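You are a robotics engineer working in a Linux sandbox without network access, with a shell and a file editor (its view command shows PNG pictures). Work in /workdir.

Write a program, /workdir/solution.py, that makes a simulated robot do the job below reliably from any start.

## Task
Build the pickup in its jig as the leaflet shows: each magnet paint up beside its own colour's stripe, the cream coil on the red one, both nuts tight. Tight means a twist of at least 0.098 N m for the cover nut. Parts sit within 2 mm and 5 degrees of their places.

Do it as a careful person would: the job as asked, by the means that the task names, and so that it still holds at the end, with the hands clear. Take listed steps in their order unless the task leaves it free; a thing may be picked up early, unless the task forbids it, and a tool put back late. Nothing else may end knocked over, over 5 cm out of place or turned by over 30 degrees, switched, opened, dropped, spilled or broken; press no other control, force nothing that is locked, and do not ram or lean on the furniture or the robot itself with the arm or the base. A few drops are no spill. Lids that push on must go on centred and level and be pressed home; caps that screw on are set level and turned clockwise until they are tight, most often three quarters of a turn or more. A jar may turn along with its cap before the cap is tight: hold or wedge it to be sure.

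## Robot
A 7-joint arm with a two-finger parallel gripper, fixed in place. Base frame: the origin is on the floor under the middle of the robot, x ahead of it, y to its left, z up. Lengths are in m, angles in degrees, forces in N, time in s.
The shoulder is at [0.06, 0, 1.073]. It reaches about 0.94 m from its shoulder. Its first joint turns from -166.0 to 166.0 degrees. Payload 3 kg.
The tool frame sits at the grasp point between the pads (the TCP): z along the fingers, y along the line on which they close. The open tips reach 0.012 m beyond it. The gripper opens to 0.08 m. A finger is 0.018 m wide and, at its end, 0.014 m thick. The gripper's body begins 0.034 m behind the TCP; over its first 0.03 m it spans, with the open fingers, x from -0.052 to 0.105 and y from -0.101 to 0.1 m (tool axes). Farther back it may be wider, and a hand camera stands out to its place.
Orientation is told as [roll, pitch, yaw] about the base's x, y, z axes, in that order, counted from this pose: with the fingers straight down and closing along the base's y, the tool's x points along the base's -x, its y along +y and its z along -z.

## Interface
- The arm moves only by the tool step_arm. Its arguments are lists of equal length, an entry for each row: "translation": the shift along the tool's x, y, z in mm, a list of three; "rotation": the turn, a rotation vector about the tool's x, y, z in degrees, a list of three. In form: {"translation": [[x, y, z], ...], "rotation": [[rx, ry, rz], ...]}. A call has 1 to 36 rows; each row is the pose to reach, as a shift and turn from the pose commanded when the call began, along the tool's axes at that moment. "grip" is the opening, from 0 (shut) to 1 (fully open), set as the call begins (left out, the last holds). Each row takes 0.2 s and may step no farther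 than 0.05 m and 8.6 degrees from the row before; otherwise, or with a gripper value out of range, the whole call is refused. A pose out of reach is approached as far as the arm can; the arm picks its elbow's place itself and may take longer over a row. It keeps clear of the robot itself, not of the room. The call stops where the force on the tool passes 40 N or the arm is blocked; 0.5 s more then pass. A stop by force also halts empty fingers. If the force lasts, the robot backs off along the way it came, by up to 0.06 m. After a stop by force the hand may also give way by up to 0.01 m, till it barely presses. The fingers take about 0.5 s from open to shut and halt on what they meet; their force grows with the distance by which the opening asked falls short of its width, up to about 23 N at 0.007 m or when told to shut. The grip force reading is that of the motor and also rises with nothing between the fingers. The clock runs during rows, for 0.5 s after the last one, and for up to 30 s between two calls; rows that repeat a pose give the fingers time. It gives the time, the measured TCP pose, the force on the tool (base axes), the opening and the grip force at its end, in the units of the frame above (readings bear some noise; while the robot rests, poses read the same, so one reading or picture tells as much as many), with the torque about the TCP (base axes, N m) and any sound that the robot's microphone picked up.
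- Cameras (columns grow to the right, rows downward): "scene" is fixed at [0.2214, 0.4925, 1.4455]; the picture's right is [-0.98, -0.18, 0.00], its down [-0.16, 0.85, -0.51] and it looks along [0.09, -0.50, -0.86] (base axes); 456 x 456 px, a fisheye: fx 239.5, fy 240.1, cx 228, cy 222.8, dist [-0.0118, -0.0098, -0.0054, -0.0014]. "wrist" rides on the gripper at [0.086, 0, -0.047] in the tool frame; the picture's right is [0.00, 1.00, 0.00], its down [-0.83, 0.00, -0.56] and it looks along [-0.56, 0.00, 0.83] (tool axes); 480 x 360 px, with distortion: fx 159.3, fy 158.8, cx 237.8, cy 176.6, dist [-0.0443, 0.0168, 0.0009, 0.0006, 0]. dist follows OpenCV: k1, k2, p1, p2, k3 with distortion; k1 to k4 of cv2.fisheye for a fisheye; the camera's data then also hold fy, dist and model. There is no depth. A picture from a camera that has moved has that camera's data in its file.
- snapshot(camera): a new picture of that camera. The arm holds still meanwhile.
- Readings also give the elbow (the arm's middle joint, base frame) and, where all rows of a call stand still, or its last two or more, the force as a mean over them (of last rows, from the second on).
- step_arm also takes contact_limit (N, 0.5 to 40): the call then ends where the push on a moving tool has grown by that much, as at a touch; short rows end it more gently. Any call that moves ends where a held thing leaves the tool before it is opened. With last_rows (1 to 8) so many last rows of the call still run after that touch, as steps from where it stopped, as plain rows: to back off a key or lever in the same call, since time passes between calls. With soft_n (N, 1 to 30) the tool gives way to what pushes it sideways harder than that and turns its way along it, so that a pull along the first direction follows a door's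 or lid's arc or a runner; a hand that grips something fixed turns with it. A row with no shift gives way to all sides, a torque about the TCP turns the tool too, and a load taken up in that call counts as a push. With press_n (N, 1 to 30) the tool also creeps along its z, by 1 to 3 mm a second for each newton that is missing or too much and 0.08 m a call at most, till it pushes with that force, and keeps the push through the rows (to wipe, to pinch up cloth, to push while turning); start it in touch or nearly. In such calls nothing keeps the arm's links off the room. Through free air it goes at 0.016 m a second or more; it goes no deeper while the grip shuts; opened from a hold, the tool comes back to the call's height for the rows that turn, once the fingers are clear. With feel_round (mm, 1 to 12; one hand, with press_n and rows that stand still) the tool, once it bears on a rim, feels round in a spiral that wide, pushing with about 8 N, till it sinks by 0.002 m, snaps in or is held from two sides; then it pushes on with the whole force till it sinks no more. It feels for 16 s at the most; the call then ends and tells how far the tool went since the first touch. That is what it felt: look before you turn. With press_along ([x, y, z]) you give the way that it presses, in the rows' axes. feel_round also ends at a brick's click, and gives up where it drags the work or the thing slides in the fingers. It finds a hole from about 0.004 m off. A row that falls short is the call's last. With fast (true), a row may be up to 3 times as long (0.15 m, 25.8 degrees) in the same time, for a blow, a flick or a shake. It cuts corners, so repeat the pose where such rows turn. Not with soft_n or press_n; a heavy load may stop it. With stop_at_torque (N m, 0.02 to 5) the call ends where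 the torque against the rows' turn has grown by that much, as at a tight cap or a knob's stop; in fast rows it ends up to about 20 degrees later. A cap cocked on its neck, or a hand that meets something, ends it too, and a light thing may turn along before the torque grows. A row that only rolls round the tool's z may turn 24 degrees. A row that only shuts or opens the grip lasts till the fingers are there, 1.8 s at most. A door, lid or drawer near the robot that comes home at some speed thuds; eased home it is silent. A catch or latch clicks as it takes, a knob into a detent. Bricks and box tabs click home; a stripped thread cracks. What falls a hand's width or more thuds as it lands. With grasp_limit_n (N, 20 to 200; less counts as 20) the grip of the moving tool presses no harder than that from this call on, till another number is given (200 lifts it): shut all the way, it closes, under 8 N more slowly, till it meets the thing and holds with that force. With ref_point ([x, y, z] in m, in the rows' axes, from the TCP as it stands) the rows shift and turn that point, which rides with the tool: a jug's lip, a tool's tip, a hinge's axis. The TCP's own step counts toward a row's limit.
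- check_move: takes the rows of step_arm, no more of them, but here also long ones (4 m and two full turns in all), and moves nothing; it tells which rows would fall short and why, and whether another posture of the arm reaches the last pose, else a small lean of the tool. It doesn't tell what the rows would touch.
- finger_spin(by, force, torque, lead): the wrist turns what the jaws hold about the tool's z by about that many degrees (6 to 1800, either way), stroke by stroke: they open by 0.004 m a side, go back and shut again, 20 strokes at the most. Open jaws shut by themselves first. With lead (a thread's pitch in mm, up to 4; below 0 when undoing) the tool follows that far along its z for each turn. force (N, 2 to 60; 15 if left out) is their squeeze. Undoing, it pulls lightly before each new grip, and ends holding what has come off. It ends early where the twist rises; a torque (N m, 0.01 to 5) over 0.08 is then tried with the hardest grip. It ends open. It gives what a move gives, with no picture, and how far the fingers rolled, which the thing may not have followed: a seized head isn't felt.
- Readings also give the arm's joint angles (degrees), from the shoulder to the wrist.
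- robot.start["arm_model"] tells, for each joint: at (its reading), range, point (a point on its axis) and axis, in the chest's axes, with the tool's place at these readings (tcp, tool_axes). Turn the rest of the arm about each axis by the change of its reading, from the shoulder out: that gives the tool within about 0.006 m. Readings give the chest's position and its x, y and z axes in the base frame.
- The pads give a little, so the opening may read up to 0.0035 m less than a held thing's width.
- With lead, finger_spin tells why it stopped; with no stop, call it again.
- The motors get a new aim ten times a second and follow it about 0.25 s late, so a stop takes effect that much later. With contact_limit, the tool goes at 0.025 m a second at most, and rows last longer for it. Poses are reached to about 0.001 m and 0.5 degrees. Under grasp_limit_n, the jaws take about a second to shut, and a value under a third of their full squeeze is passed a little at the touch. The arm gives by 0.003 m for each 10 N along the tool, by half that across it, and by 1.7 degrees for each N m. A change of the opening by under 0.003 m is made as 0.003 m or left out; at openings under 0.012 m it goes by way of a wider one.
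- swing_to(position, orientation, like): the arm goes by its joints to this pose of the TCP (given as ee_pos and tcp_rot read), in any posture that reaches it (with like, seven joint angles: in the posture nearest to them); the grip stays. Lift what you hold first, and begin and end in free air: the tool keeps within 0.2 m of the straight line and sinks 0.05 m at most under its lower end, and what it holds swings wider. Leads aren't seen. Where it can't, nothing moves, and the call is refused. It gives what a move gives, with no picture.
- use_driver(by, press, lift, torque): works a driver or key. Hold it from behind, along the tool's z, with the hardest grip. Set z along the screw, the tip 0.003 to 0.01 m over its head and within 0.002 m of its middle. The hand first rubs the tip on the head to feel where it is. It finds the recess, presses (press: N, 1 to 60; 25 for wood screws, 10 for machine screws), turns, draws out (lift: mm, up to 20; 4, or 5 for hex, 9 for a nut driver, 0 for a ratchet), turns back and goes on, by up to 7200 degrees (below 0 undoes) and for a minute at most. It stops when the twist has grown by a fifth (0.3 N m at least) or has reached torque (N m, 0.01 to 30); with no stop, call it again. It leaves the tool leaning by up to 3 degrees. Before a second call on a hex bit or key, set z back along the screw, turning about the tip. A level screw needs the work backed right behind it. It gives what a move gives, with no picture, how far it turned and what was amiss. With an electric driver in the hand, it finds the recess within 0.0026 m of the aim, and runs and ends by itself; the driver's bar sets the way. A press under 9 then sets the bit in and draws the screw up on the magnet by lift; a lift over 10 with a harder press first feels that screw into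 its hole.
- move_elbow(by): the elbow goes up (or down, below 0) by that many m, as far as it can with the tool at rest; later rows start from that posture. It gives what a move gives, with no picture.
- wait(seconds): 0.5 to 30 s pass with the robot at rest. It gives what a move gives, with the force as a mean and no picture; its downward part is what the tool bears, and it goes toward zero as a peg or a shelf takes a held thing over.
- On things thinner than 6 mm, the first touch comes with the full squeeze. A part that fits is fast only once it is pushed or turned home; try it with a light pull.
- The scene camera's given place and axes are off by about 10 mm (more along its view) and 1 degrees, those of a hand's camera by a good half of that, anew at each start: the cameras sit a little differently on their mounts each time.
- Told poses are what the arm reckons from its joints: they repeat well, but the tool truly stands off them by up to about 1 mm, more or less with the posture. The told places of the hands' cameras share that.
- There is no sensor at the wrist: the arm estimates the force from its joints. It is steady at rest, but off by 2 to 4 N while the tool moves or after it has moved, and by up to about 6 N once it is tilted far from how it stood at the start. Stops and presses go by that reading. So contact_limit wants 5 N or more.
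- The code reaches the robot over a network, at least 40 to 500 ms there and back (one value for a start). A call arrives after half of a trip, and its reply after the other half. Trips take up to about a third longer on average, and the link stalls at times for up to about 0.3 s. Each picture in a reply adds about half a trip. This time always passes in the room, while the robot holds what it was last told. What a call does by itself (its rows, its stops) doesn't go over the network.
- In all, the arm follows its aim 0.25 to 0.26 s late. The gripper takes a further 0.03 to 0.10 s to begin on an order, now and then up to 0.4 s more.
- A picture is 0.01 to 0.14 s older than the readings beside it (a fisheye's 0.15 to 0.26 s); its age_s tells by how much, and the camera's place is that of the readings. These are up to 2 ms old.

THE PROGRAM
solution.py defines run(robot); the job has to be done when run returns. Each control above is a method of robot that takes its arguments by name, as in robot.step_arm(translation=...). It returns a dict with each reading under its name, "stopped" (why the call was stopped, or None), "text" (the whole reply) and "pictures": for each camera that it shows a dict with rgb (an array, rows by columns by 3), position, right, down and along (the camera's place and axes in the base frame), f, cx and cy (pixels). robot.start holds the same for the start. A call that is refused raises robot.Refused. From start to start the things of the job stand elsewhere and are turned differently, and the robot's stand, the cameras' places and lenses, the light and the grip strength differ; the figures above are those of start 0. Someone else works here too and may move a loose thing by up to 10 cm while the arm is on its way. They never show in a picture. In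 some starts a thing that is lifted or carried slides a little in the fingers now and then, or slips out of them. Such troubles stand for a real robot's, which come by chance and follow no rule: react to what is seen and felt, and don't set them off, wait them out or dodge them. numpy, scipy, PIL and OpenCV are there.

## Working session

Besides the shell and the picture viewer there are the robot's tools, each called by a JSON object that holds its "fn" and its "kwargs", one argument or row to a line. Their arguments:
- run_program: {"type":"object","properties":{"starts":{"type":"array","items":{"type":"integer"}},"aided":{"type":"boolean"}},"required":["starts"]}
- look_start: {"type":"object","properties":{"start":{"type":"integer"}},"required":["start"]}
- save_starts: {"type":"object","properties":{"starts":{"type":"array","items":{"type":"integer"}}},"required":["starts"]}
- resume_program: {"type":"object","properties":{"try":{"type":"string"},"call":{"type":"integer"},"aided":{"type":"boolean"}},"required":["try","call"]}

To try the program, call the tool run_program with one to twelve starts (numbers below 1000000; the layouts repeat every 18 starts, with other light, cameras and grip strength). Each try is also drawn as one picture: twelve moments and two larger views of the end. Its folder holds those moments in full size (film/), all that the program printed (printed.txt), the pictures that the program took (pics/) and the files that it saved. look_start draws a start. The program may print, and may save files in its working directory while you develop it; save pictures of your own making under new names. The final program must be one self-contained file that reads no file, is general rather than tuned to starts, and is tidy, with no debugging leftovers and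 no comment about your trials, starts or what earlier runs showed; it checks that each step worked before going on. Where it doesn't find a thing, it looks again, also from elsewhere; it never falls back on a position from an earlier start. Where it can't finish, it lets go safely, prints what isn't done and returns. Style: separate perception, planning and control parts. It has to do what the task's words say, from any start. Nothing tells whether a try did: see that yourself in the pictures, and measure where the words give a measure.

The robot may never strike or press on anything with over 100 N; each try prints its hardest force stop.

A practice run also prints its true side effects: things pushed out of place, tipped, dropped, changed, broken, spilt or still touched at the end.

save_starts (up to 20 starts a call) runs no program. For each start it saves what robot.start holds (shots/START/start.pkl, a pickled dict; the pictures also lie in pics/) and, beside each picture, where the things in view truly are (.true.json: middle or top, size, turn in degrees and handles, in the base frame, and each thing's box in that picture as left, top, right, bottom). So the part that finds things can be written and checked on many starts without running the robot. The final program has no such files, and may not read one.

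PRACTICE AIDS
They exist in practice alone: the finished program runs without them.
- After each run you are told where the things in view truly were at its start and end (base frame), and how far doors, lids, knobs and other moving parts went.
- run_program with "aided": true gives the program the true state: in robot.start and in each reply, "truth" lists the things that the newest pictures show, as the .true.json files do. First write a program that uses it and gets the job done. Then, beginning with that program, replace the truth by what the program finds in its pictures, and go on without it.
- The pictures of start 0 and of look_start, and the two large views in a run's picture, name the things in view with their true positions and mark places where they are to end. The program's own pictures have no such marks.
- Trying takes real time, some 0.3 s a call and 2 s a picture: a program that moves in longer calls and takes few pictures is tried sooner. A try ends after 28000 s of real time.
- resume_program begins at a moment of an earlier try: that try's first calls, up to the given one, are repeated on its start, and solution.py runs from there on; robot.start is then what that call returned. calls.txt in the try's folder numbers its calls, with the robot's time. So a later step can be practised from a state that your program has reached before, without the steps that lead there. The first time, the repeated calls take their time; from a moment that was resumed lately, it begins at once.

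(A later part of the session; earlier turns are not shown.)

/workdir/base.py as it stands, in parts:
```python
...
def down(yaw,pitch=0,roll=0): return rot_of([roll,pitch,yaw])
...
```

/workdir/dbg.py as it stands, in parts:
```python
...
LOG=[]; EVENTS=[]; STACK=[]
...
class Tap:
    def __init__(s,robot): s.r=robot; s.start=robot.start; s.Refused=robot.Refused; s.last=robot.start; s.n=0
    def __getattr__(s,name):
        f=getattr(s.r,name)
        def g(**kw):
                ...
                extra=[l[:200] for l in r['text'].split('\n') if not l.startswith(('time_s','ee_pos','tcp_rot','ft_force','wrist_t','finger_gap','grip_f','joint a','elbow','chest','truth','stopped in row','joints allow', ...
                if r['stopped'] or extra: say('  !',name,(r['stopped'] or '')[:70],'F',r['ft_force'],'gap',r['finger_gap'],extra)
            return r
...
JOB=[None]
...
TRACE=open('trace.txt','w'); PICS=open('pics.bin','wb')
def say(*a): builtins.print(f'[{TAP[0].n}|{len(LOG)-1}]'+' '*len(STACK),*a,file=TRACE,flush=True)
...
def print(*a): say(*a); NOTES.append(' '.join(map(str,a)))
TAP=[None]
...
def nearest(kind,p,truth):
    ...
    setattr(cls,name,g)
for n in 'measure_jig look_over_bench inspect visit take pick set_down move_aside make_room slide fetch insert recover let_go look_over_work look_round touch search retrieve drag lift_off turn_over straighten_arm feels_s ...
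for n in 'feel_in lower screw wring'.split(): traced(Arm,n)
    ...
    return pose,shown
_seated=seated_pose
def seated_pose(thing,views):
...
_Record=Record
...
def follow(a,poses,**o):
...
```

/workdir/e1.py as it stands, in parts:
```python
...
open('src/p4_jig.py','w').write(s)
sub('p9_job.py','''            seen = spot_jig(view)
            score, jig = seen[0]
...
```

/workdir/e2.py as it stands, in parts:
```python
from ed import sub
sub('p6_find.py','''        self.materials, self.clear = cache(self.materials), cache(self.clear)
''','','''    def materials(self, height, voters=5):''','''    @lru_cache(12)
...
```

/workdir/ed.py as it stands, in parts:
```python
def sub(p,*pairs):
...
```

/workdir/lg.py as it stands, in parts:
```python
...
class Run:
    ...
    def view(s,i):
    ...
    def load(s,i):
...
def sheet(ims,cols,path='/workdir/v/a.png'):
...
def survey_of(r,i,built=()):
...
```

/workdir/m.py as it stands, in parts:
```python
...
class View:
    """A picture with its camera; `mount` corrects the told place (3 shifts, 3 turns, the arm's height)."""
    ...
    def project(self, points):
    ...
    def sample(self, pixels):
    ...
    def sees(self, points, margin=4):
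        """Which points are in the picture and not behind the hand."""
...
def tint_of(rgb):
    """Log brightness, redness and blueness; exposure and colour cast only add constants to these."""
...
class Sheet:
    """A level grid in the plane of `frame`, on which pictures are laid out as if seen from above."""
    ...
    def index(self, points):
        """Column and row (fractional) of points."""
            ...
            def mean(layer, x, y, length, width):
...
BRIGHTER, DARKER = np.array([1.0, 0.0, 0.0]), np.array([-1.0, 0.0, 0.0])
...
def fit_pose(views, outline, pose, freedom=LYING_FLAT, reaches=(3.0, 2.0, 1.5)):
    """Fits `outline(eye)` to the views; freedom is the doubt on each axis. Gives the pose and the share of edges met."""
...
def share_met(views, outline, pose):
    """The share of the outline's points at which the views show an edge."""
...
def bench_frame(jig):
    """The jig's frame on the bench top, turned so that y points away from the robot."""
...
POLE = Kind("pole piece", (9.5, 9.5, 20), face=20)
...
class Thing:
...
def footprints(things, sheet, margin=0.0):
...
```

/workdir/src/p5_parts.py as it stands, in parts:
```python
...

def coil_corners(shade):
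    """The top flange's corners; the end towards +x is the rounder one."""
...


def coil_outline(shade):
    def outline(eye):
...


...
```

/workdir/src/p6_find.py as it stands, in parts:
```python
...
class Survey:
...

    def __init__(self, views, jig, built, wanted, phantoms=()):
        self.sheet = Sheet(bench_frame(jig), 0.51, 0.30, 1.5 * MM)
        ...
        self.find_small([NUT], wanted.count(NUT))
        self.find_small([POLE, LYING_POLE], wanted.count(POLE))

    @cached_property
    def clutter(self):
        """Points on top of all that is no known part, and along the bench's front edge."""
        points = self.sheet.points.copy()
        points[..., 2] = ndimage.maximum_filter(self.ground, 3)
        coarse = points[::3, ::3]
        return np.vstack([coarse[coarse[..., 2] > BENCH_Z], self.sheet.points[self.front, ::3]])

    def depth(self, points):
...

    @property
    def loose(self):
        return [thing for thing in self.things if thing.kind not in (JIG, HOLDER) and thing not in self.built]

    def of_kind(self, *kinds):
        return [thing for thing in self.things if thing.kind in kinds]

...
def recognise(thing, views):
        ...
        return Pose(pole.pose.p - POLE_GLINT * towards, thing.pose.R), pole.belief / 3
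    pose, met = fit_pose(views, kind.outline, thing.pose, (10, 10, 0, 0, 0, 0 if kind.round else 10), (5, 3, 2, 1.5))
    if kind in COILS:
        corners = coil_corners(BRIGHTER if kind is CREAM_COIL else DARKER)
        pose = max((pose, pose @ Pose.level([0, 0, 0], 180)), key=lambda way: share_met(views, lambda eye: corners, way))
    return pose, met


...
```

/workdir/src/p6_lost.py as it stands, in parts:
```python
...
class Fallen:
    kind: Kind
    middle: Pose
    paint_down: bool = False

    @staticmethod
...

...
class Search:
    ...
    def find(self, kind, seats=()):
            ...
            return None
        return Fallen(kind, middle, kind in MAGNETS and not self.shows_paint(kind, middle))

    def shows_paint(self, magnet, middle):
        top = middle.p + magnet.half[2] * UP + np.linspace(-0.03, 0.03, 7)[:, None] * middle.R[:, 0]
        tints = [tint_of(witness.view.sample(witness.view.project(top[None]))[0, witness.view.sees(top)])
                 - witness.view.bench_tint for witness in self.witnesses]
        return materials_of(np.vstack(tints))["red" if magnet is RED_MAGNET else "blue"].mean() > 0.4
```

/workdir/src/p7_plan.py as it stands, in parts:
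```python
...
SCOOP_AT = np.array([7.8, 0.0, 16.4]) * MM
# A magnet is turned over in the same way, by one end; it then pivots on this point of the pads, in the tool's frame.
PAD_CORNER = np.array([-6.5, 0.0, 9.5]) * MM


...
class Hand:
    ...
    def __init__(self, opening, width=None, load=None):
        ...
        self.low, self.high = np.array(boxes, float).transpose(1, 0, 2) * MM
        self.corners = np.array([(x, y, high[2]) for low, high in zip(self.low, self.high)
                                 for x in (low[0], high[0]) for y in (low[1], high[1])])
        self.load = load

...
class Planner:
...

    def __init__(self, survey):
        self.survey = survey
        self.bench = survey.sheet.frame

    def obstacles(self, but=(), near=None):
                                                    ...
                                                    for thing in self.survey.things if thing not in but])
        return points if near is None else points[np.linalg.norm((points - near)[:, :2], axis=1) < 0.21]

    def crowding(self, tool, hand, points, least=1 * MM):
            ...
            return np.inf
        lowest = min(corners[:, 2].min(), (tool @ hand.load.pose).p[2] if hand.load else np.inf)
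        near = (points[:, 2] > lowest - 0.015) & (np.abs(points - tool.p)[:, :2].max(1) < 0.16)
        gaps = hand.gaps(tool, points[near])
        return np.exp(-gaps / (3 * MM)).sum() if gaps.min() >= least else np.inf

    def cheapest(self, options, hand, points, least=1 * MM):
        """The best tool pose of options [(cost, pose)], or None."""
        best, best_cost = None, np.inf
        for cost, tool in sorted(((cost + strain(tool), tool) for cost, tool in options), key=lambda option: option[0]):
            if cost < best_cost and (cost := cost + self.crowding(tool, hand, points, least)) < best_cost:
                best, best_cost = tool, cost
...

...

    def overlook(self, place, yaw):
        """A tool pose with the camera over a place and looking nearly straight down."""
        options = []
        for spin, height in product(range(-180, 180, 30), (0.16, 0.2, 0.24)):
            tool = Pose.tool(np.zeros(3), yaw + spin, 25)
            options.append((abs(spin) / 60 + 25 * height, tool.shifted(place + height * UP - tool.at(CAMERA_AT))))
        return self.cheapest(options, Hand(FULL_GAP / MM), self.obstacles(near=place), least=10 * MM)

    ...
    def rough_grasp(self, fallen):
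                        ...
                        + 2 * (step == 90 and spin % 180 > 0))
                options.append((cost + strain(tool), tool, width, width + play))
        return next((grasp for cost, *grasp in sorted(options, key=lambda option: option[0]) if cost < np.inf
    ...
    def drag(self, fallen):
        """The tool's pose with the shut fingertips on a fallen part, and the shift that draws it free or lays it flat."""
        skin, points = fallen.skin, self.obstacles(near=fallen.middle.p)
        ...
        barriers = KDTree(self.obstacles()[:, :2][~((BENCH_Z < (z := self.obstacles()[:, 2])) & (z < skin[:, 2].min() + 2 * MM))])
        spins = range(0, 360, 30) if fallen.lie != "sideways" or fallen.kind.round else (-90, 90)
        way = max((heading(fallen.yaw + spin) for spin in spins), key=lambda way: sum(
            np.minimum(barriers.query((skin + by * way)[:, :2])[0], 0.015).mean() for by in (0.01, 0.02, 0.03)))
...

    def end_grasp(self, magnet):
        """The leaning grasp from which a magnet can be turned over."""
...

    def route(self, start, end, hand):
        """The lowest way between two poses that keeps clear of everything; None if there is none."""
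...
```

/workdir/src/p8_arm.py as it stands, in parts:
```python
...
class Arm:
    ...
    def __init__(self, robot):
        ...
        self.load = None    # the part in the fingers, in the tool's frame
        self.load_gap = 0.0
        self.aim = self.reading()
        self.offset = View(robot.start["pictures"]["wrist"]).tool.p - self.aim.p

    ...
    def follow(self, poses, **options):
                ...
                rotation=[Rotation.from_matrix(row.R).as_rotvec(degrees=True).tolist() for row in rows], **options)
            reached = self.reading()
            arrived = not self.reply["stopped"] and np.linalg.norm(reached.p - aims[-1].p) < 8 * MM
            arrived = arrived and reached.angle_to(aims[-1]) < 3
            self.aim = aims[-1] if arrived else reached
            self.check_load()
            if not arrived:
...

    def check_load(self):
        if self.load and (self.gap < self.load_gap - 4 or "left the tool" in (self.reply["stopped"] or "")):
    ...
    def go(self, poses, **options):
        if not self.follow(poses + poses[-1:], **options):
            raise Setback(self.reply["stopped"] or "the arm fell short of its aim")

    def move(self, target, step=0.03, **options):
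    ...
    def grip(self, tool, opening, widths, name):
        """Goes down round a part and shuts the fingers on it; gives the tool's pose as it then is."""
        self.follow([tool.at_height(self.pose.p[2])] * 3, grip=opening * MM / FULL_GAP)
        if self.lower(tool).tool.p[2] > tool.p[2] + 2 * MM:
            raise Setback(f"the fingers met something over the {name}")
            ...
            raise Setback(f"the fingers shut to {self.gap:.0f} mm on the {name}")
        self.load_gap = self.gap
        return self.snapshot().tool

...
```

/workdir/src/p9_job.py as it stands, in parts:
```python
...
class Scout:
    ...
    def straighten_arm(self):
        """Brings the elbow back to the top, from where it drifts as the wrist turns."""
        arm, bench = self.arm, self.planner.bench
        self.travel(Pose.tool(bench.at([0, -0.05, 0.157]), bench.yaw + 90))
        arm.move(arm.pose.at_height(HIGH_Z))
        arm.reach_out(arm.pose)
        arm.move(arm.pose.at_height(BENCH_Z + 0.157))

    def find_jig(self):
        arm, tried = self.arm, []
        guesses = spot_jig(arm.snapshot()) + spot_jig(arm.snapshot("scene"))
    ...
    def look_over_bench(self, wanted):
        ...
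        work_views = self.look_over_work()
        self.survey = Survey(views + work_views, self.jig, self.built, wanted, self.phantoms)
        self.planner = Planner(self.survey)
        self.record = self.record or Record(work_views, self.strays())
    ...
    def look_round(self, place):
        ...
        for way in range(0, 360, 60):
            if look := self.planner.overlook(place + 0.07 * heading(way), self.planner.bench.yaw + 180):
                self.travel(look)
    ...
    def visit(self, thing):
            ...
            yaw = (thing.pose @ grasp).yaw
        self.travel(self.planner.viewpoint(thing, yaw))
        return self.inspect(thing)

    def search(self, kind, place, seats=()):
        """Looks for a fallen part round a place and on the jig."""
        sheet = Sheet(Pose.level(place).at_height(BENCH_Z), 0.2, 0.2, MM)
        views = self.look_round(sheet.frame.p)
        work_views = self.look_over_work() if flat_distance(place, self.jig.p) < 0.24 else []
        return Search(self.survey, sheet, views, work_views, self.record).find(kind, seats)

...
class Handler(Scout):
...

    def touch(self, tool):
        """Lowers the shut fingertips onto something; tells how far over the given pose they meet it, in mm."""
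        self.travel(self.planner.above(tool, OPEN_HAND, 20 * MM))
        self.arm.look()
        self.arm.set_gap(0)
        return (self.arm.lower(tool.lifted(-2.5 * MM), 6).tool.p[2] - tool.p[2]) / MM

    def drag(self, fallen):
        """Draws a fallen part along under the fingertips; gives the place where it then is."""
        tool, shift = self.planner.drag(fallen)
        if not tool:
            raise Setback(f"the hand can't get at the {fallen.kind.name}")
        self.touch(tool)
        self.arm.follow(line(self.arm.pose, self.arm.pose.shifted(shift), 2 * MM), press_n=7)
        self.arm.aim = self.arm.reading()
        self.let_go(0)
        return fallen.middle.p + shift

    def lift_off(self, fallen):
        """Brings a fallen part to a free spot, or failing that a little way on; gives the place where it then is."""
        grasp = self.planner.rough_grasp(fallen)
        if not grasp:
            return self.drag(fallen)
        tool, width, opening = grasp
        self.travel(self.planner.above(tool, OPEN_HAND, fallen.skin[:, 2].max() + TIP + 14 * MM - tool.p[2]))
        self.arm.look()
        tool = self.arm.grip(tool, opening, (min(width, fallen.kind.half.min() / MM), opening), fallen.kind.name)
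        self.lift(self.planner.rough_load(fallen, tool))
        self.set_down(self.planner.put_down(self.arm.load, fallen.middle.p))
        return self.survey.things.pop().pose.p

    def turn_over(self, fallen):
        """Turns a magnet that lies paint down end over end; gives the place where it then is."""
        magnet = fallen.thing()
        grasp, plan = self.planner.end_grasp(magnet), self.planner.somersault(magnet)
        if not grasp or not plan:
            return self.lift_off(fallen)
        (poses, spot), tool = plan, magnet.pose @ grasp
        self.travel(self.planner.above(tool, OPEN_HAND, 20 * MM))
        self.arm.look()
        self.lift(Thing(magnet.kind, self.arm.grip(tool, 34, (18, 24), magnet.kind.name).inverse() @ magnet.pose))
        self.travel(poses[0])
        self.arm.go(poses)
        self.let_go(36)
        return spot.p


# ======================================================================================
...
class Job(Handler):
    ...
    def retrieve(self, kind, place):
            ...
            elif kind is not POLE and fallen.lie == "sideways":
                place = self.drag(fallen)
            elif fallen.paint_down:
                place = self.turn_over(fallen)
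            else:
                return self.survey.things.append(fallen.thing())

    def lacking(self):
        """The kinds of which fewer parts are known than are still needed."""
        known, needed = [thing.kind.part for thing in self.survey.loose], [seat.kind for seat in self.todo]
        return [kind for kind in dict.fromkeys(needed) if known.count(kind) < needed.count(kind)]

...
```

```bash
cd /workdir && cat > e3.py <<'E'
from ed import sub
# walls, coil direction
sub('p6_find.py','''        """Points on top of all that is no known part, and along the bench's front edge."""
        points = self.sheet.points.copy()
        points[..., 2] = ndimage.maximum_filter(self.ground, 3)
        coarse = points[::3, ::3]
        return np.vstack([coarse[coarse[..., 2] > BENCH_Z], self.sheet.points[self.front, ::3]])
''','''        """Points on the tops and sides of all that is no known part, and along the bench's front edge."""
        tops = np.dstack([self.sheet.points[..., :2], ndimage.maximum_filter(self.ground, 3)])[::3, ::3]
        points = [tops[tops[..., 2] > BENCH_Z], self.sheet.points[self.front, ::3]]
        for z in BENCH_Z + np.arange(0.012, self.TALLEST, 0.012):
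            higher = tops[..., 2] > z
            points.append(tops[higher & ~ndimage.binary_erosion(higher, border_value=1)] * (1, 1, 0) + z * UP)
        return np.vstack(points)
''','''    pose, met = fit_pose(views, kind.outline, thing.pose, (10, 10, 0, 0, 0, 0 if kind.round else 10), (5, 3, 2, 1.5))
    if kind in COILS:
        corners = coil_corners(BRIGHTER if kind is CREAM_COIL else DARKER)
        pose = max((pose, pose @ Pose.level([0, 0, 0], 180)), key=lambda way: share_met(views, lambda eye: corners, way))
    return pose, met
''','''    return fit_pose(views, kind.outline, thing.pose, (10, 10, 0, 0, 0, 0 if kind.round else 10), (5, 3, 2, 1.5))


def rounder_ahead(coil, view):
    """From a view over a coil's middle: how much fuller the corners at its -x end are than those at its +x end."""
    fuller = 0.0
    for x, y in product((-1, 1), repeat=2):
        outward = heading(bearing((x, y)))
        points = [[(47.65 * x, 11.2 * y, 14.2) - depth * outward + aside * np.cross(UP, outward) for aside in (-1.5, 0, 1.5)]
                  for depth in (0.4, 3.1, 5.8)]
        outside, corner, inside = view.sample(view.project(coil.pose.at(np.array(points) * MM))).mean(1)
        fuller -= x * np.clip((corner - outside) @ (inside - outside) / (((inside - outside) ** 2).sum() + 1), 0, 1)
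    return fuller
''')
s=open('src/p5_parts.py').read(); i=s.index('def coil_corners'); j=s.index('def coil_outline'); open('src/p5_parts.py','w').write(s[:i]+s[j:])
sub('p9_job.py','''        self.travel(self.planner.viewpoint(thing, yaw))
        return self.inspect(thing)
''','''        self.travel(self.planner.viewpoint(thing, yaw))
        views = self.inspect(thing)
        if thing.kind in COILS:
            self.travel(self.planner.overlook(thing.pose.p, yaw, 0.12))
            views = self.inspect(thing, views)
            if rounder_ahead(thing, views[-1]) < 0:
                thing.pose = thing.pose @ Pose.level([0, 0, 0], 180)
        return views
''','self.planner.overlook(place + 0.07 * heading(way), self.planner.bench.yaw + 180)','self.planner.overlook(place + 0.07 * heading(way), self.planner.bench.yaw + 180, 0.16)',
'''        arm, bench = self.arm, self.planner.bench
        self.travel(Pose.tool(bench.at([0, -0.05, 0.157]), bench.yaw + 90))
        arm.move(arm.pose.at_height(HIGH_Z))
        arm.reach_out(arm.pose)
        arm.move(arm.pose.at_height(BENCH_Z + 0.157))
''','''        arm, bench = self.arm, self.planner.bench
        home = Pose.tool(bench.at([0, -0.05, 0.157]), bench.yaw + 90)
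        with suppress(Setback):
            self.travel(home)
        arm.follow(line(arm.pose, arm.pose.at_height(HIGH_Z)))
        arm.reach_out(home.at_height(HIGH_Z))
        arm.move(home)
''','Planner(self.survey)','Planner(self.survey, self.arm.snags)',
'''    def lift_off(self, fallen):''','''    def topple(self, fallen):
        """Pushes over a part that stands on its edge; gives the place where it then is."""
        poses = self.planner.topple(fallen)
        if not poses:
            return self.lift_off(fallen)
        self.travel(self.planner.above(poses[0], OPEN_HAND, 20 * MM))
        self.arm.look()
        self.arm.set_gap(0)
        self.arm.lower(poses[0])
        self.arm.follow(poses, contact_limit=12)
        self.let_go(0)
        return fallen.middle.p + (poses[-1].p - poses[0].p) / 2

    def lift_off(self, fallen):''','''                place = self.drag(fallen)
            elif fallen.paint_down''','''                place = self.topple(fallen)
            elif fallen.paint_down''')
sub('p7_plan.py','''    def __init__(self, survey):
        self.survey = survey
''','''    def __init__(self, survey, snags):
        self.survey, self.snags = survey, snags
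''','''        for cost, tool in sorted(((cost + strain(tool), tool) for cost, tool in options), key=lambda option: option[0]):
''','''        for cost, tool in sorted(((cost + self.toil(tool), tool) for cost, tool in options), key=lambda option: option[0]):
''','''    def cheapest(self, options''','''    def toil(self, tool):
        """The cost of a pose to the arm, and of its likeness to those that went wrong."""
        return strain(tool) + 2 * sum(flat_distance(tool.p, snag.p) < 0.02 and tool.angle_to(snag) < 20 for snag in self.snags)

    def cheapest(self, options''','options.append((cost + strain(tool), tool, width, width + play))','options.append((cost + self.toil(tool), tool, width, width + play))',
'''    def overlook(self, place, yaw):
        """A tool pose with the camera over a place and looking nearly straight down."""
        options = []
        for spin, height in product(range(-180, 180, 30), (0.16, 0.2, 0.24)):
            tool = Pose.tool(np.zeros(3), yaw + spin, 25)
            options.append((abs(spin) / 60 + 25 * height,''','''    def overlook(self, place, yaw, lowest):
        """A tool pose with the camera over a place and looking nearly straight down."""
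        options = []
        for spin, height in product(range(-180, 180, 30), lowest + np.array([0, 0.02, 0.05, 0.1])):
            tool = Pose.tool(np.zeros(3), yaw + spin, 25)
            options.append((abs(spin) / 120 + 40 * height,''',
'''    def end_grasp(self, magnet):''','''    def topple(self, fallen):
        """The shut fingertips' way that pushes a part off its edge, so that its z axis ends upward; None without room."""
        _, height, thickness = 2 * fallen.kind.half
        foot, points = fallen.middle.at_height(BENCH_Z).p, self.obstacles(near=fallen.middle.p)
        yaw = bearing(-fallen.middle.R[:, 2])
        for way, spin in product((yaw, yaw + 180)[:1 if fallen.kind in MAGNETS else 2], (0, 180)):
            face = foot - (thickness / 2 + 9 * MM) * heading(way) + (height - 4 * MM + TIP) * UP
            keys = [Pose.tool(face + ahead * MM * heading(way) + rise * MM * UP, way + spin)
                    for ahead, rise in ((-5, 0), (0, 0), (8, 5), (22, 4))]
            flat = Pose.level(foot + (thickness + height) / 2 * heading(way), way + 90).at(fallen.kind.tops)
            if (KDTree(points[:, :2]).query(flat[:, :2])[0].min(initial=1) > 4 * MM and self.survey.depth(flat).min() > 0.01
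                    and all(self.toil(key) < 1 and self.crowding(key, Hand(0), points) < np.inf for key in keys)):
                return keys[:1] + [pose for start, end in zip(keys, keys[1:]) for pose in line(start, end, 2.5 * MM)]
        return None

    def end_grasp(self, magnet):''',
'''        spins = range(0, 360, 30) if fallen.lie != "sideways" or fallen.kind.round else (-90, 90)
        way = max((heading(fallen.yaw + spin) for spin in spins), key''','''        way = max((heading(fallen.yaw + spin) for spin in range(0, 360, 30)), key''',' that draws it free or lays it flat.',' that draws it free.')
sub('p6_lost.py','''    middle: Pose
    paint_down: bool = False
''','''    middle: Pose    # a magnet's z axis points out of its paint
''','''    @property
    def yaw(self):''','''    @property
    def paint_down(self):
        return self.kind in MAGNETS and self.middle.R[2, 2] < 0

    @property
    def yaw(self):''','''        return Fallen(kind, middle, kind in MAGNETS and not self.shows_paint(kind, middle))

    def shows_paint(self, magnet, middle):
        top = middle.p + magnet.half[2] * UP + np.linspace(-0.03, 0.03, 7)[:, None] * middle.R[:, 0]
        tints = [tint_of(witness.view.sample(witness.view.project(top[None]))[0, witness.view.sees(top)])
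                 - witness.view.bench_tint for witness in self.witnesses]
        return materials_of(np.vstack(tints))["red" if magnet is RED_MAGNET else "blue"].mean() > 0.4
''','''        if kind in MAGNETS:
            middle = max((middle, Pose(middle.p, middle.R @ turn("x", 180))), key=lambda way: self.paint_on(kind, way))
        return Fallen(kind, middle)

    def paint_on(self, magnet, middle):
        """How much of a magnet's +z face shows paint; a middling share if no view shows that face."""
        face = middle.at([(x, 0, magnet.half[2]) for x in np.linspace(-0.03, 0.03, 7)])
        views = [witness.view for witness in self.witnesses
                 if middle.local(witness.eye)[2] > 0.2 * np.linalg.norm(witness.eye - middle.p) and witness.view.sees(face).all()]
        tints = [tint_of(view.sample(view.project(face[None]))) - view.bench_tint for view in views]
        return materials_of(np.vstack(tints))["red" if magnet is RED_MAGNET else "blue"].mean() if views else 0.4
''')
sub('p8_arm.py','''        self.load_gap = 0.0
''','''        self.load_gap = 0.0
        self.snags = []     # poses that the tool didn't get to, or at which it didn't get its part
''','''            reached = self.reading()
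            arrived = not self.reply["stopped"] and np.linalg.norm(reached.p - aims[-1].p) < 8 * MM
            arrived = arrived and reached.angle_to(aims[-1]) < 3
            self.aim = aims[-1] if arrived else reached
''','''            if not options and not self.reply["stopped"] and not self.is_at(aims[-1], 2.5):
                self.reply = self.robot.wait(seconds=1.5)
            arrived = not self.reply["stopped"] and self.is_at(aims[-1], 8)
            self.aim = aims[-1] if arrived else self.reading()
''','''    def check_load(self):''','''    def is_at(self, aim, leeway):
        return np.linalg.norm(self.reading().p - aim.p) < leeway * MM and self.reading().angle_to(aim) < 3

    def check_load(self):''','''        if not self.follow(poses + poses[-1:], **options):
''','''        if not self.follow(poses + poses[-1:], **options):
            self.snags.append(poses[-1])
''','''        self.follow([tool.at_height(self.pose.p[2])] * 3, grip=opening * MM / FULL_GAP)
''','''        self.snags.append(tool)
        self.follow([tool.at_height(self.pose.p[2])] * 3, grip=opening * MM / FULL_GAP)
''','''        self.load_gap = self.gap
''','''        self.snags.pop()
        self.load_gap = self.gap
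''')
sub('dbg.py',"retrieve drag lift_off","retrieve drag topple lift_off","_seated=seated_pose","""_ra=rounder_ahead
def rounder_ahead(c,v):
    f=_ra(c,v); t=nearest(c.kind,c.pose.p,LOG[-1]['truth']); say('  way round %.2f'%f,t and round(wrap(t['yaw']-c.pose.yaw))); return f
_seated=seated_pose""","                s.last=r\n","                if name=='wait': say('  waited',((np.array(s.last['ee_pos'])-r['ee_pos'])*1000).round(1),s.last['joint angles'])\n                s.last=r\n",
"if r['stopped'] or extra:","extra=[l for l in extra if not l.startswith('stops so far')]\n                if r['stopped'] or extra:")
E
python e3.py && sh bld.sh && cat > t58.py <<'E'
from lg import *
r=Run(28,1015); S=survey_of(r,99); P=Planner(S,[]); print(len(S.clutter))
c=S.of_kind(CREAM_COIL)[0]
for sn in range(3):
  g=P.any_grasp(c); t=c.pose@g; print(r.jig.local(t.p)*1000,wrap(t.yaw-r.jig.yaw),t.tilt,t.R[:,2]@r.jig.R); P.snags.append(t)
o=P.overlook(c.pose.p,t.yaw,0.12); print(r.jig.local(o.p)*1000,o.yaw-r.jig.yaw)
E
python t58.py; grep -n "get at" -B12 runs/027_start113/trace.txt | grep -v "!" | cut -c1-200 | head -40
```

```text
32109
428-[1234|468]       held pole piece [2.5 0.9 4.2] tilt 85 vs 0 
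429-[1236|469]        held pole piece [2.6 0.8 5.1] tilt 85 vs 0 
430-[1236|469]     lower off [ 0.   -0.08  0.57]
431-[1260|479]      FOUND pole piece [  30. -107.   -7.] sideways tilt 90 bench True down False | true [-0.3  1.1  0.3] tilt 90 yaw 89
432-[1260|479] straighten_arm
433-[1264|479] fetch pole piece(18, -12.8, 8)
434-[1264|479]  visit lying pole piece[-136.  128.  -12.]b3.00
435-[1266|480]      seen lying pole piece 1 shown 0.62 moved [-1.4  0.5] -5.2 | true [-0.6  0.5  0.2] 91.9 tilt 90
436-[1266|480]  move_aside lying pole piece[-136.  127.  -12.]b3.00
437-[1266|480]   make_room lying pole piece[-136.  127.  -12.]b3.00
438-[1266|480]    lift_off
439-[1266|480]     drag
440:[1266|480] Setback: the hand can't get at the pole piece
--
554-[1578|595]   lower off [ 0.31 -0.01  3.44]
555-[1578|595]  touch 0.9
556-[1590|599] tick_off pole piece(36, 12.8, 8)
557-[1590|599] straighten_arm
558-[1594|599] fetch pole piece(36, -12.8, 8)
559-[1594|599]  visit lying pole piece[-136.  128.  -12.]b1.59
560-[1596|600]      seen lying pole piece 1 shown 0.59 moved [-0.4  0.8] -5.1 | true [-0.9  0.1  0.2] 96.3 tilt 90
561-[1596|600]  move_aside lying pole piece[-137.  127.  -12.]b1.59
562-[1596|600]   make_room lying pole piece[-137.  127.  -12.]b1.59
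563-[1596|600]    lift_off
564-[1596|600]     drag
565:[1596|600] Setback: the hand can't get at the pole piece
566-[1596|600] recover
567-[1599|600]  look_over_bench
568-[1599|600]   straighten_arm
569-[1646|621]  [('cover', 204, 34, -12, 2.08), ('magne', -204, 112, -12, 1.73), ('nut', 212, 129, -12, 2.04), ('nut', 259, 129, -12, 2.02), ('lying', -136, 127, -12, 1.55)]
570-[1646|621] fetch pole piece(36, -12.8, 8)
571-[1646|621]  visit lying pole piece[-136.  127.  -12.]b1.55
572-[1648|622]      seen lying pole piece 1 shown 0.59 moved [-0.7  0.3] -0.2 | true [-0.4  0.5  0.2] 91.9 tilt 90
573-[1648|622]  move_aside lying pole piece[-136.  127.  -12.]b1.55
574-[1648|622]   make_room lying pole piece[-136.  127.  -12.]b1.55
575-[1648|622]    lift_off
576-[1648|622]     drag
577:[1648|622] Setback: the hand can't get at the pole piece
578-[1648|622] recover
579-[1651|622]  look_over_benchTraceback (most recent call last):
  File "/workdir/t58.py", line 5, in <module>
    g=P.any_grasp(c); t=c.pose@g; print(r.jig.local(t.p)*1000,wrap(t.yaw-r.jig.yaw),t.tilt,t.R[:,2]@r.jig.R); P.snags.append(t)
                        ~~~~~~^~
  File "/workdir/m.py", line 69, in __matmul__
    return Pose(self.p + self.R @ other.p, self.R @ other.R)
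                                  ^^^^^^^
AttributeError: 'NoneType' object has no attribute 'p'
```

```bash
cd /workdir && python -c "
import pickle
st=pickle.load(open('shots/7/start.pkl','rb')); m=st['arm_model']
for k,v in m.items(): print(k,v)
"; grep -rh "check_move" old/* *.py src*/* 2>/dev/null | head -5 | cut -c1-200; grep -n "FOUND\|DROP\|turn_over\|topple" runs/027_start114/trace.txt | head -20 | cut -c1-180
```

```text
at [78.08, -5.29, 3.25, 122.68, 0.26, 62.52, 81.17]
range [[-164.0, 164.0], [-99.0, 99.0], [-164.0, 164.0], [6.0, 174.0], [-164.0, 164.0], [-33.0, 179.0], [-209.0, 119.0]]
point [[0.06, 0.0, 0.0], [0.06, 0.0, 0.0], [0.054, -0.0285, 0.3147], [0.0663, 0.0527, 0.3222], [0.1241, 0.4272, 0.2188], [0.1241, 0.4272, 0.2188], [0.1377, 0.5143, 0.1119]]
axis [[0.0, 0.0, 1.0], [-0.9785, 0.2065, 0.0], [-0.019, -0.0902, 0.9957], [-0.9885, 0.151, -0.0052], [0.1364, 0.8773, -0.4602], [-0.9882, 0.153, -0.0011], [0.0013, 0.0012, -1.0]]
slides [False, False, False, False, False, False, False]
tcp [0.1378, 0.5144, 0.0119]
tool_axes [[-1.0, -0.0004, -0.0013], [-0.0004, 1.0, 0.0012], [0.0013, 0.0012, -1.0]]
            if name!='check_move': s.n+=1
            if name!='check_move': s.n+=1
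    return robot.check_move(translation=[(r.p/MM).tolist() for r in rows],rotation=[Rotation.from_matrix(r.R).as_rotvec(degrees=True).tolist() for r in rows])
    return robot.check_move(translation=[(r.p/MM).tolist() for r in rows],rotation=[Rotation.from_matrix(r.R).as_rotvec(degrees=True).tolist() for r in rows])
    return robot.check_move(translation=[(r.p/MM).tolist() for r in rows],rotation=[Rotation.from_matrix(r.R).as_rotvec(degrees=True).tolist() for r in rows])
32:[122|53] DROP baseplate [-16.   1.  40.]
36:[147|63]      FOUND baseplate [-18.  11.  12.] upright tilt 0 bench False down False | true [-2.2 -5.   9.9] tilt 7 yaw -2
44:[183|78]      FOUND baseplate [ -17. -149.   -5.] upright tilt 0 bench True down False | true [-1.4 -1.1 10.9] tilt 0 yaw 1
66:[228|94] DROP red magnet [-11.  -5.  44.]
70:[253|104]      FOUND red magnet [-0.  6. 17.] upright tilt 0 bench False down True | true [ 0.  -1.4 -0.2] tilt 180 yaw -2
77:[289|119]      FOUND red magnet [ -17. -119.   -9.] upright tilt 0 bench True down True | true [-0.1 -1.9 -0. ] tilt 180 yaw 0
78:[289|119]   turn_over
85:[325|134]      FOUND red magnet [ -16. -120.   -9.] upright tilt 0 bench True down True | true [-1.4 -1.2 -0. ] tilt 180 yaw 0
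86:[325|134]   turn_over
93:[361|149]      FOUND red magnet [ -15. -119.   -9.] upright tilt 0 bench True down True | true [-0.5 -1.7 -0. ] tilt 180 yaw 0
94:[361|149]   turn_over
101:[397|164]      FOUND red magnet [ -15. -120.   -9.] upright tilt 0 bench True down True | true [-1.1 -1.5 -0. ] tilt 180 yaw 0
102:[397|164]   turn_over
110:[433|179]      FOUND red magnet [ -15. -120.   -9.] upright tilt 0 bench True down True | true [-1.4 -1.2 -0. ] tilt 180 yaw 0
111:[433|179]   turn_over
122:[495|205]    FOUND red magnet [ -16. -119.   -9.] upright tilt 0 bench True down True | true [ 0.1 -2.1 -0. ] tilt 180 yaw 0
124:[516|215]      FOUND red magnet [ -15. -119.   -9.] upright tilt 0 bench True down True | true [-0.6 -1.8 -0. ] tilt 180 yaw 0
125:[516|215]   turn_over
132:[552|230]      FOUND red magnet [ -17. -119.   -9.] upright tilt 0 bench True down True | true [-0.5 -1.5 -0. ] tilt 180 yaw 0
133:[552|230]   turn_over
```

```bash
cd /workdir && cat src/x_t.py src/x_nut.py | head -60; grep -rn "def check" -A6 src_v1 old *.py 2>/dev/null | grep -n "check_move" | head -3; grep -rh "would" runs/*/printed.txt | head -5 | cut -c1-400
```

```text
def check(arm,robot,poses):
    aims=[Pose(p.p-arm.offset,p.R) for p in poses]; rows=[arm.aim.inverse()@a for a in aims]
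    return robot.check_move(translation=[(r.p/MM).tolist() for r in rows],rotation=[Rotation.from_matrix(r.R).as_rotvec(degrees=True).tolist() for r in rows])
def run(robot):
    global JIGP
    np.set_printoptions(suppress=True, precision=4, linewidth=200)
    robot = Tap(robot); arm = Arm(robot)
    arm.mount=MOUNT; JIGP=jig=Pose.level([0.4242,0.4735,0.7525],-44.5)
    try:
        t=Pose.tool([0.3808,0.5163,0.7937],45.5)
        setgap(arm,26); travel(arm,t,0.82)
        for tq in (0.13,0.16,0.2,0.25,0.32,0.4,0.6):
            r=robot.finger_spin(by=120,force=15,torque=tq,lead=0.7); arm.reply=r; arm.aim=arm.reading()
            print(tq,r['text'].split('\n')[-3:],r['stopped'],[k for k in r if k not in robot.start]); arm.look(); show(None,['cover nut'])
        arm.move(arm.pose.lifted(0.05))
        rest=Pose.level([0.302,0.640,0.74],-43)
        g=Pose.tool(rest.at([0.029,0,0.008+TIP]),47)
        travel(arm,g.lifted(0.03),0.83); setgap(arm,24); arm.move(g,step=0.005,contact_limit=8); setgap(arm,0); print(brief(arm.reply))
        arm.move(g.shifted(0.02*heading(47)),step=0.004,contact_limit=15); print(brief(arm.reply)); arm.look(); print([t for t in LOG[-1]['truth'] if 'rest' in t['name']])
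        setgap(arm,24); arm.move(arm.pose.lifted(0.1))
        for x in (-0.3,-0.15,0.07,0.25):
            for yaw,lean in ((0,68),(180,-62)):
                top=Pose.tool(jig.at([x,-0.205,0.12]),45.5+yaw)
                travel(arm,top,0.87)
                end=Pose.tool(jig.at([x,-0.205,0.005]),45.5+yaw,lean)
                r=check(arm,robot,arm.line(top,end.at_height(0.83),0.05,8)+arm.line(end.at_height(0.83),end))
                print(x,yaw,lean,round(flat_distance(end.p,SHOULDER),2),r['text'][:330].replace('\n',' | '),[k for k in r])
    finally: dump()
def run(robot):
    global JIGP
    np.set_printoptions(suppress=True, precision=4, linewidth=200)
    robot = Tap(robot); arm = Arm(robot)
    arm.mount=MOUNT; JIGP=jig=Pose.level([0.4242,0.4735,0.7525],-44.5)
    try:
        v=arm.look(); cover,met=fit_pose([v],cover_outline,jig.lifted(0.009),(3,3,1,0,0,3)); print('cover',jig.local(cover.p)*1000,cover.yaw,met)
        for c,x in (([0.703,0.417,0.74],61),([0.742,0.382,0.74],-61)):
            h=pick(arm,NUT,Pose.level(c),0,4,28,45)
            goal=cover@Pose.level([x*MM,0,16.6*MM]); t=Pose.tool(goal.p,jig.yaw+90)
            place(arm,NUT,h,Pose(goal.p,t.R@h.R),16,None,0)
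            for k in range(4):
                r=robot.finger_spin(by=720,force=15,torque=0.13,lead=0.7); arm.reply=r; arm.aim=arm.reading()
                print(r['text'].split('joint angles')[0][:900].replace('\n',' | ')); print([l for l in r['text'].split('\n')][-3:])
                v=arm.look(); print('tool z',v.tool.p[2]); show(None,['cover nut'])
                if 'twist' in r['text'] or r['stopped']: break
            arm.move(arm.pose.lifted(0.04)); setgap(arm,80); arm.look(); show(None,['cover nut'])
    finally: dump()
3:src_v1/x_t.py-3-    return robot.check_move(translation=[(r.p/MM).tolist() for r in rows],rotation=[Rotation.from_matrix(r.R).as_rotvec(degrees=True).tolist() for r in rows])
{'stopped': None, 'text': "would fall short: row 3, 4, 5, 6, 7, 8, 9, 10, 11, 12, 13, 14 (row 3: the arm would meet the robot's body; short by 0.02 m and 3.0 degrees; another posture of the arm reaches the last pose)", 'would fall short': "row 3, 4, 5, 6, 7, 8, 9, 10, 11, 12, 13, 14 (row 3: the arm would meet the robot's body; short by 0.02 m and 3.0 degrees; another posture of the arm reaches the
out of reach, approached as far as the arm can: row 3 (row 3: the arm would meet the robot's body; short by 0.02 m and 3.0 degrees)
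1.1 straight (11, "would fall short: row 4, 5, 6, 7, 8, 9, 10, 11 (row 4: the arm would meet the robot's body; short by 0.035 m and 6.0 degrees; another posture of the arm reaches the last pose)")
1.1 out (15, "would fall short: row 8, 9, 10, 11, 12, 13, 14, 15 (row 8: the arm would meet the robot's body; short by 0.021 m and 3.0 degrees; another posture of the arm reaches the last pose)")
1.1 turn (17, "would fall short: row 10, 11, 12, 13, 14, 15, 16, 17 (row 10: the arm would meet the robot's body; short by 0.035 m and 1.0 degrees; another posture of the arm reaches the last pose)")
```

```bash
cd /workdir && cat > t59.py <<'E'
from lg import *
r=Run(27,113); S=survey_of(r,622); P=Planner(S,[])
c=S.of_kind(LYING_POLE)[0]; print(flat_distance(c.pose.p,SHOULDER), wrap(c.pose.yaw-bearing(c.pose.p-SHOULDER)), reach_left(Pose.tool(c.pose.p+0.014*UP,0)), wrap(c.pose.yaw-r.jig.yaw))
print([(t.kind.name,(r.jig.local(t.pose.p)*1000).round()) for t in S.things if t not in S.built])
g=np.clip((S.ground-BENCH_Z)/0.27*255,0,255).astype(np.uint8)
g[footprints(S.things,S.sheet)]=100
g=cv2.applyColorMap(g[::-1],cv2.COLORMAP_JET)[...,::-1].copy()
sheet([cv2.resize(g,(680,400)),cv2.resize(np.clip(r.view(622).rgb,0,255).astype(np.uint8),(680,400))[::-1,::-1]],2)
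E
python t59.py
```

```text
0.8174064000557513 -54.638470181072734 -0.01895507752321246 66.32570430982997
[('jig', array([  0.,   0., -12.])), ('pole holder', array([-205.,  -85.,  -12.])), ('cover', array([204.,  34., -12.])), ('magnet rest', array([-204.,  112.,  -12.])), ('nut', array([212., 129., -12.])), ('nut', array([259., 129., -12.])), ('lying pole piece', array([-136.,  127.,  -12.]))]
```

View /workdir/v/a.png

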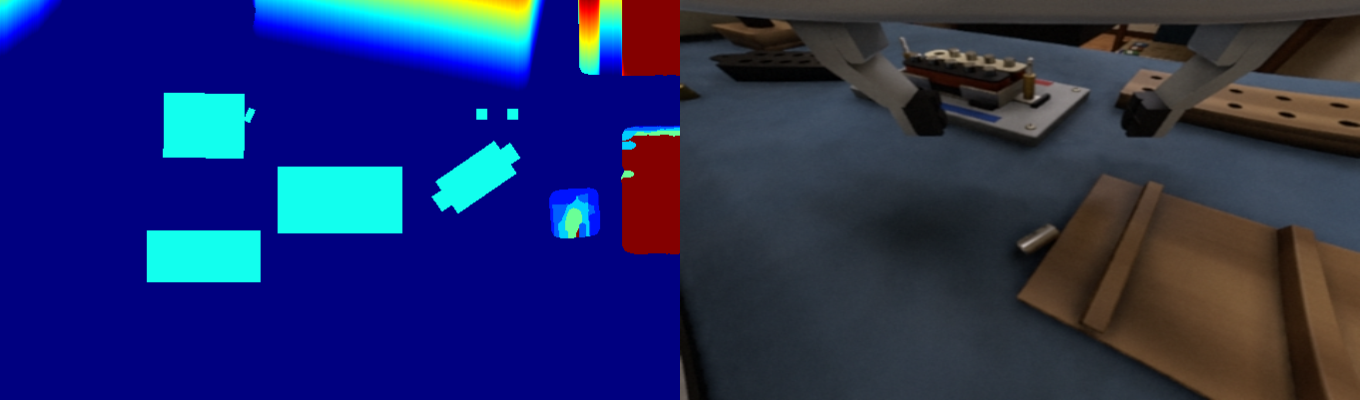

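```bash
cd /workdir && cat > t60.py <<'E'
from lg import *
r=Run(27,113); last=None
for i,p in enumerate(r.log):
    for t in p['truth'] or []:
        q=r.jig.local(t['centre'])*1000
        if t['name']=='pole piece' and np.hypot(q[0]+136,q[1]-127)<60:
            k=(*(q/3).round()*3,t['tilt'])
            if k!=last: print(i,p['tag'],q.round(),t['tilt']); last=k
E
python t60.py | head; grep -n "DROP\|slide" runs/027_start113/trace.txt | cut -c1-120 | head -20
```

```text
329 recover/retrieve/search/look_round [-137.  126.   -7.] 90
22:[105|47] DROP baseplate [26. 19. 38.]
67:[228|94] DROP red magnet [ 20. -31.  54.]
99:[319|129]    slide magnet rest[-214.  128.  -12.]b1.00
121:[360|143] DROP blue magnet [  2. -52.  44.]
152:[451|178] slide magnet rest[-151.  111.  -12.]b1.00
164:[475|186] DROP black coil [ 8. 23. 52.]
197:[581|227] DROP cream coil [104.  41.  28.]
240:[743|290] DROP pole piece [54.  5. 52.]
279:[847|328] DROP pole piece [-29.  39.  40.]
317:[951|366] DROP pole piece [-4. 29. 54.]
342:[1021|392] DROP pole piece [-100.   10.   32.]
420:[1199|454] DROP pole piece [ 22. -15.  44.]
517:[1492|565] DROP pole piece [ 38. -38.  46.]
```

```bash
cd /workdir && cat > e4.py <<'E'
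from ed import sub
s=open('src/p7_plan.py').read()
i=s.index('    def drag(self, fallen):'); j=s.index('    def route(self')
s=s[:i]+'''    def way_out(self, fallen):
        """The shift that best draws a fallen part clear of its neighbours and to where it can be grasped."""
        skin, points = fallen.skin, self.obstacles()
        barriers = KDTree(points[(points[:, 2] <= BENCH_Z) | (points[:, 2] > skin[:, 2].min() + 2 * MM), :2])
        inward = heading(bearing(self.bench.at([0, -0.1, 0]) - fallen.middle.p))

        def merit(way):
            room = np.mean([np.minimum(barriers.query((skin + by * way)[:, :2])[0] / 0.015, 1) for by in (0.01, 0.02, 0.03)])
            freed = self.rough_grasp(Fallen(fallen.kind, fallen.middle.shifted(0.03 * way))) is not None
            return room + 0.2 * freed + 0.15 * way @ inward + 0.1 * abs(way @ heading(fallen.yaw))

        return 0.03 * max((heading(fallen.yaw + spin) for spin in range(0, 360, 30)), key=merit)

    def drag(self, fallen, shift):
        """The tool's pose with the shut fingertips on a fallen part, from which they can draw it along."""
        skin, options = fallen.skin, []
        for yaw, lean, ahead, aside in product(range(0, 360, 30), (0, -12, 12, -24, 24), (0, -5, 5), (0, -9, 9)):
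            tips = Pose.level(fallen.middle.p, yaw) @ Pose.level([ahead * MM, aside * MM, 0])
            x, y, z = tips.local(skin).T
            height = (z + x * np.tan(np.radians(lean)))[(np.abs(x) < 9 * MM) & (np.abs(y) < 14 * MM)].max()
            tool = Pose.tool(tips.p + height * UP, yaw, lean)
            options.append(((abs(ahead) + abs(aside) + abs(lean)) / 10 + strain(tool.shifted(shift)),
                            tool.shifted(-TIP * tool.R[:, 2])))
        points = np.vstack([self.obstacles(near=fallen.middle.p), self.survey.clutter - shift])
        return self.cheapest(options, Hand(0), points, 0.5 * MM)

    def can_fall(self, kind, foot):
        """Whether there is bare bench for a part to fall flat at this pose."""
        flat = foot.at(kind.tops)
        return self.survey.depth(flat).min() > 0.012 and KDTree(flat[:, :2]).query(
            self.obstacles(near=foot.p)[:, :2])[0].min(initial=1) > 5 * MM

    def can_pass(self, poses, hand):
        points = self.obstacles(near=poses[0].p)
        return all(self.toil(pose) < 1.5 and self.crowding(pose, hand, points) < np.inf for pose in poses)

    def topple(self, fallen):
        """The shut fingertips' way that pushes a part off its edge, a magnet onto its bare side; None without room."""
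        _, height, thickness = 2 * fallen.kind.half
        foot, yaw = fallen.middle.at_height(BENCH_Z).p, bearing(-fallen.middle.R[:, 2])
        for way, spin in product((yaw,) if fallen.kind in MAGNETS else (yaw, yaw + 180), (0, 180)):
            touch = foot - (thickness / 2 + 9 * MM) * heading(way) + (height - 4 * MM + TIP) * UP
            keys = [Pose.tool(touch + ahead * MM * heading(way) + rise * MM * UP, way + spin)
                    for ahead, rise in ((-5, 0), (0, 0), (8, 5), (22, 4))]
            flat = Pose.level(foot + (thickness + height) / 2 * heading(way), way + 90)
            if self.can_fall(fallen.kind, flat) and self.can_pass(keys, Hand(0)):
                return keys[:1] + [pose for start, end in zip(keys, keys[1:]) for pose in line(start, end, 2.5 * MM)]
        return None

    def somersault(self, fallen):
        """The tool's way that takes a magnet by one end and stands it past upright on the other; None without room."""
        length, grasp = 2 * fallen.kind.half[0], self.grasp_at((86, 0, 180), 2.7, -8)
        for yaw in (fallen.yaw, fallen.yaw + 180):
            foot = Pose.level(fallen.middle.p - length / 2 * heading(yaw), yaw).at_height(BENCH_Z)
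            poses = [foot @ Pose(angle / 50 * MM * UP, turn("y", -angle)) @ grasp for angle in np.linspace(0, 100, 26)]
            sideways = -0.6 < heading(yaw) @ heading(bearing(foot.p - SHOULDER)) < 0.3    # as the wrist bends only so far back
            flat = foot @ Pose.level([-0.6 * length, 0, 0])
            if sideways and self.can_fall(fallen.kind, flat) and self.can_pass(poses, Hand(31, 22)):
                return poses
        return None

'''+s[j:]
open('src/p7_plan.py','w').write(s)
sub('p7_plan.py','''# A magnet is turned over in the same way, by one end; it then pivots on this point of the pads, in the tool's frame.
PAD_CORNER = np.array([-6.5, 0.0, 9.5]) * MM
''','','''axis=1) < 0.21]''','''axis=1) < 0.3]''',
'''        self.corners = np.array([(x, y, high[2]) for low, high in zip(self.low, self.high)
                                 for x in (low[0], high[0]) for y in (low[1], high[1])])
''','''        self.corners = np.array([corner for box in zip(self.low, self.high) for corner in product(*zip(*box))])
''','''        lowest = min(corners[:, 2].min(), (tool @ hand.load.pose).p[2] if hand.load else np.inf)
        near = (points[:, 2] > lowest - 0.015) & (np.abs(points - tool.p)[:, :2].max(1) < 0.16)
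''','''        if hand.load:
            corners = np.vstack([corners, (tool @ hand.load.pose).at(hand.load.kind.tops[::7] * (1, 1, 0))])
        near = ((points > corners.min(0) - 0.015) & (points < corners.max(0) + 0.015)).all(1)
''')
s=open('src/p9_job.py').read()
i=s.index('    def drag(self, fallen):'); j=s.index('\n\n# ====',i)
s=s[:i]+'''    def drag(self, fallen):
        """Draws a fallen part along under the fingertips; gives the place where it then is."""
        arm, shift = self.arm, self.planner.way_out(fallen)
        tool = self.planner.drag(fallen, shift)
        if not tool:
            raise Setback(f"the hand can't get at the {fallen.kind.name}")
        self.touch(tool)
        arm.follow(line(arm.pose, arm.pose.shifted(shift), 2 * MM), press_n=7, press_along=(-UP @ arm.pose.R).tolist())
        arm.aim = arm.reading()
        self.let_go(0)
        return fallen.middle.p + shift

    def lift_off(self, fallen, sequel=lambda fallen: True):
        """Brings a fallen part to a free spot that suits the sequel, or else a little way on; gives where it then is."""
        grasp = self.planner.rough_grasp(fallen)
        if not grasp:
            return self.drag(fallen)
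        tool, width, opening = grasp
        self.hover(tool, fallen.skin[:, 2].max() + TIP + 14 * MM - tool.p[2])
        tool = self.arm.grip(tool, opening, (min(width, fallen.kind.half.min() / MM), opening), fallen.kind.name)
        self.lift(self.planner.rough_load(fallen, tool))
        middle = (tool @ self.arm.load.pose).inverse() @ fallen.middle
        self.set_down(self.planner.put_down(self.arm.load, fallen.middle.p,
                                            lambda thing: sequel(Fallen(fallen.kind, thing.pose @ middle))))
        return self.survey.things.pop().pose.p

    def topple(self, fallen):
        """Pushes over a part that stands on its edge; gives the place where it then is."""
        poses = self.planner.topple(fallen)
        if not poses:
            return self.lift_off(fallen, self.planner.topple)
        self.hover(poses[0])
        self.arm.set_gap(0)
        self.arm.lower(poses[0])
        self.arm.follow(poses, contact_limit=12)
        self.let_go(0)
        return poses[-1].p

    def turn_over(self, fallen):
        """Lets a magnet that lies paint down fall end over end; gives the place where it then is."""
        arm, poses = self.arm, self.planner.somersault(fallen)
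        if not poses:
            return self.lift_off(fallen, self.planner.somersault)
        self.hover(poses[0])
        arm.grip(poses[0], 31, (18, 24), fallen.kind.name)
        arm.go(poses)
        arm.set_gap(45)
        arm.move(arm.pose.lifted(0.07), step=5 * MM)
        arm.move(Pose(arm.pose.p, poses[0].R))
        arm.set_gap(FULL_GAP / MM)
        return 2 * poses[-1].p - fallen.middle.p
'''+s[j:]
open('src/p9_job.py','w').write(s)
sub('p9_job.py','''        self.travel(self.planner.above(tool, OPEN_HAND, 20 * MM))
        self.arm.look()
        self.arm.set_gap(0)
        return''','''        self.hover(tool)
        self.arm.set_gap(0)
        return''','''    def touch(self, tool):''','''    def hover(self, tool, height=20 * MM):
        self.travel(self.planner.above(tool, OPEN_HAND, height))
        self.arm.look()

    def touch(self, tool):''','''            else:
                return self.survey.things.append(fallen.thing())
''','''            else:
                self.survey.things.append(fallen.thing())
                with suppress(Missing):
                    return self.visit(self.survey.things[-1])
                place = self.lift_off(fallen)
''','''        self.survey = Survey(views + work_views, self.jig, self.built, wanted, self.phantoms)''','''        self.survey = Survey(views + work_views, self.jig, self.built, wanted, self.phantoms, self.survey)''')
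sub('p6_find.py','wanted, phantoms=()):','wanted, phantoms, earlier):','''wanted.count(POLE))
''','''wanted.count(POLE))
        if earlier:    # what has come since is a fallen part
            self.ground = np.minimum(self.ground, earlier.ground)
''')
E
python e4.py; cat > res.py <<'E'
def restore(j,path,upto):
    log,ev=pickle.load(open(path+'/log.pkl','rb')); KINDS={k.name:k for k in globals().values() if isinstance(k,Kind)}
    e=[e for e in ev if e[0]=='jig'][-1]; j.arm.mount=e[1]; j.jig=Pose.level(e[2],e[3])
    f=[e for e in ev if e[0]=='find' and log[e[1]-1]['call']<=upto][-1]; sv=[e for e in ev if e[0]=='survey' and e[1]<=f[1]][-1]
    def view(i):
        p=dict(log[i])
        if isinstance(p['rgb'],tuple): p['rgb']=np.fromfile(path+'/pics.bin',np.uint8,p['rgb'][1],offset=p['rgb'][0])
        p['rgb']=cv2.imdecode(p['rgb'],1); return View(p,j.arm.mount,p['gap'])
    S=Survey.__new__(Survey); S.sheet=Sheet(bench_frame(j.jig),0.51,0.30,1.5*MM); S.ground,S.front=sv[2].astype(float).round(6),sv[3]; S.things=[]; S.built=j.built
    for n,p,R,b,built in f[5]:
        t=Thing(KINDS[n],Pose(p,R),b); S.things.append(t)
        if built: j.built.append(t); j.todo.remove(min((s for s in j.todo if s.kind is t.kind),key=lambda s:flat_distance(j.jig.at(np.array(s.at)*MM),p)))
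    j.survey=S; j.planner=Planner(S,j.arm.snags); j.record=_Record([view(i) for i in range(f[7]-4,f[7])],[])
    return KINDS[f[3]],f[8][0] if f[8] else f[4]
def run(robot):
    np.set_printoptions(suppress=True, precision=4, linewidth=200)
    TAP[0]=Tap(robot); j=JOB[0]=Job(TAP[0])
    try:
        kind,place=restore(j,*RESUME); j.arm.look(); j.arm.look()
        j.retrieve(kind,place)
    except Exception: traceback.print_exc(file=TRACE)
    finally:
        EVENTS.append(('jig',j.arm.mount,j.jig.p,j.jig.yaw)); PICS.close(); pickle.dump((LOG,EVENTS),open('log.pkl','wb'))
E
echo "RESUME=('/workdir/runs/027_start114',289)" > at.py; sh bld.sh res.py at.py; python -c "import solution"; sed -n 287,290p runs/027_start114/calls.txt; python t58.py 2>&1 | head -1
```

```text
287 543.0 s snapshot
288 545.4 s step_arm
289 545.8 s snapshot
290 556.4 s step_arm
32109
```

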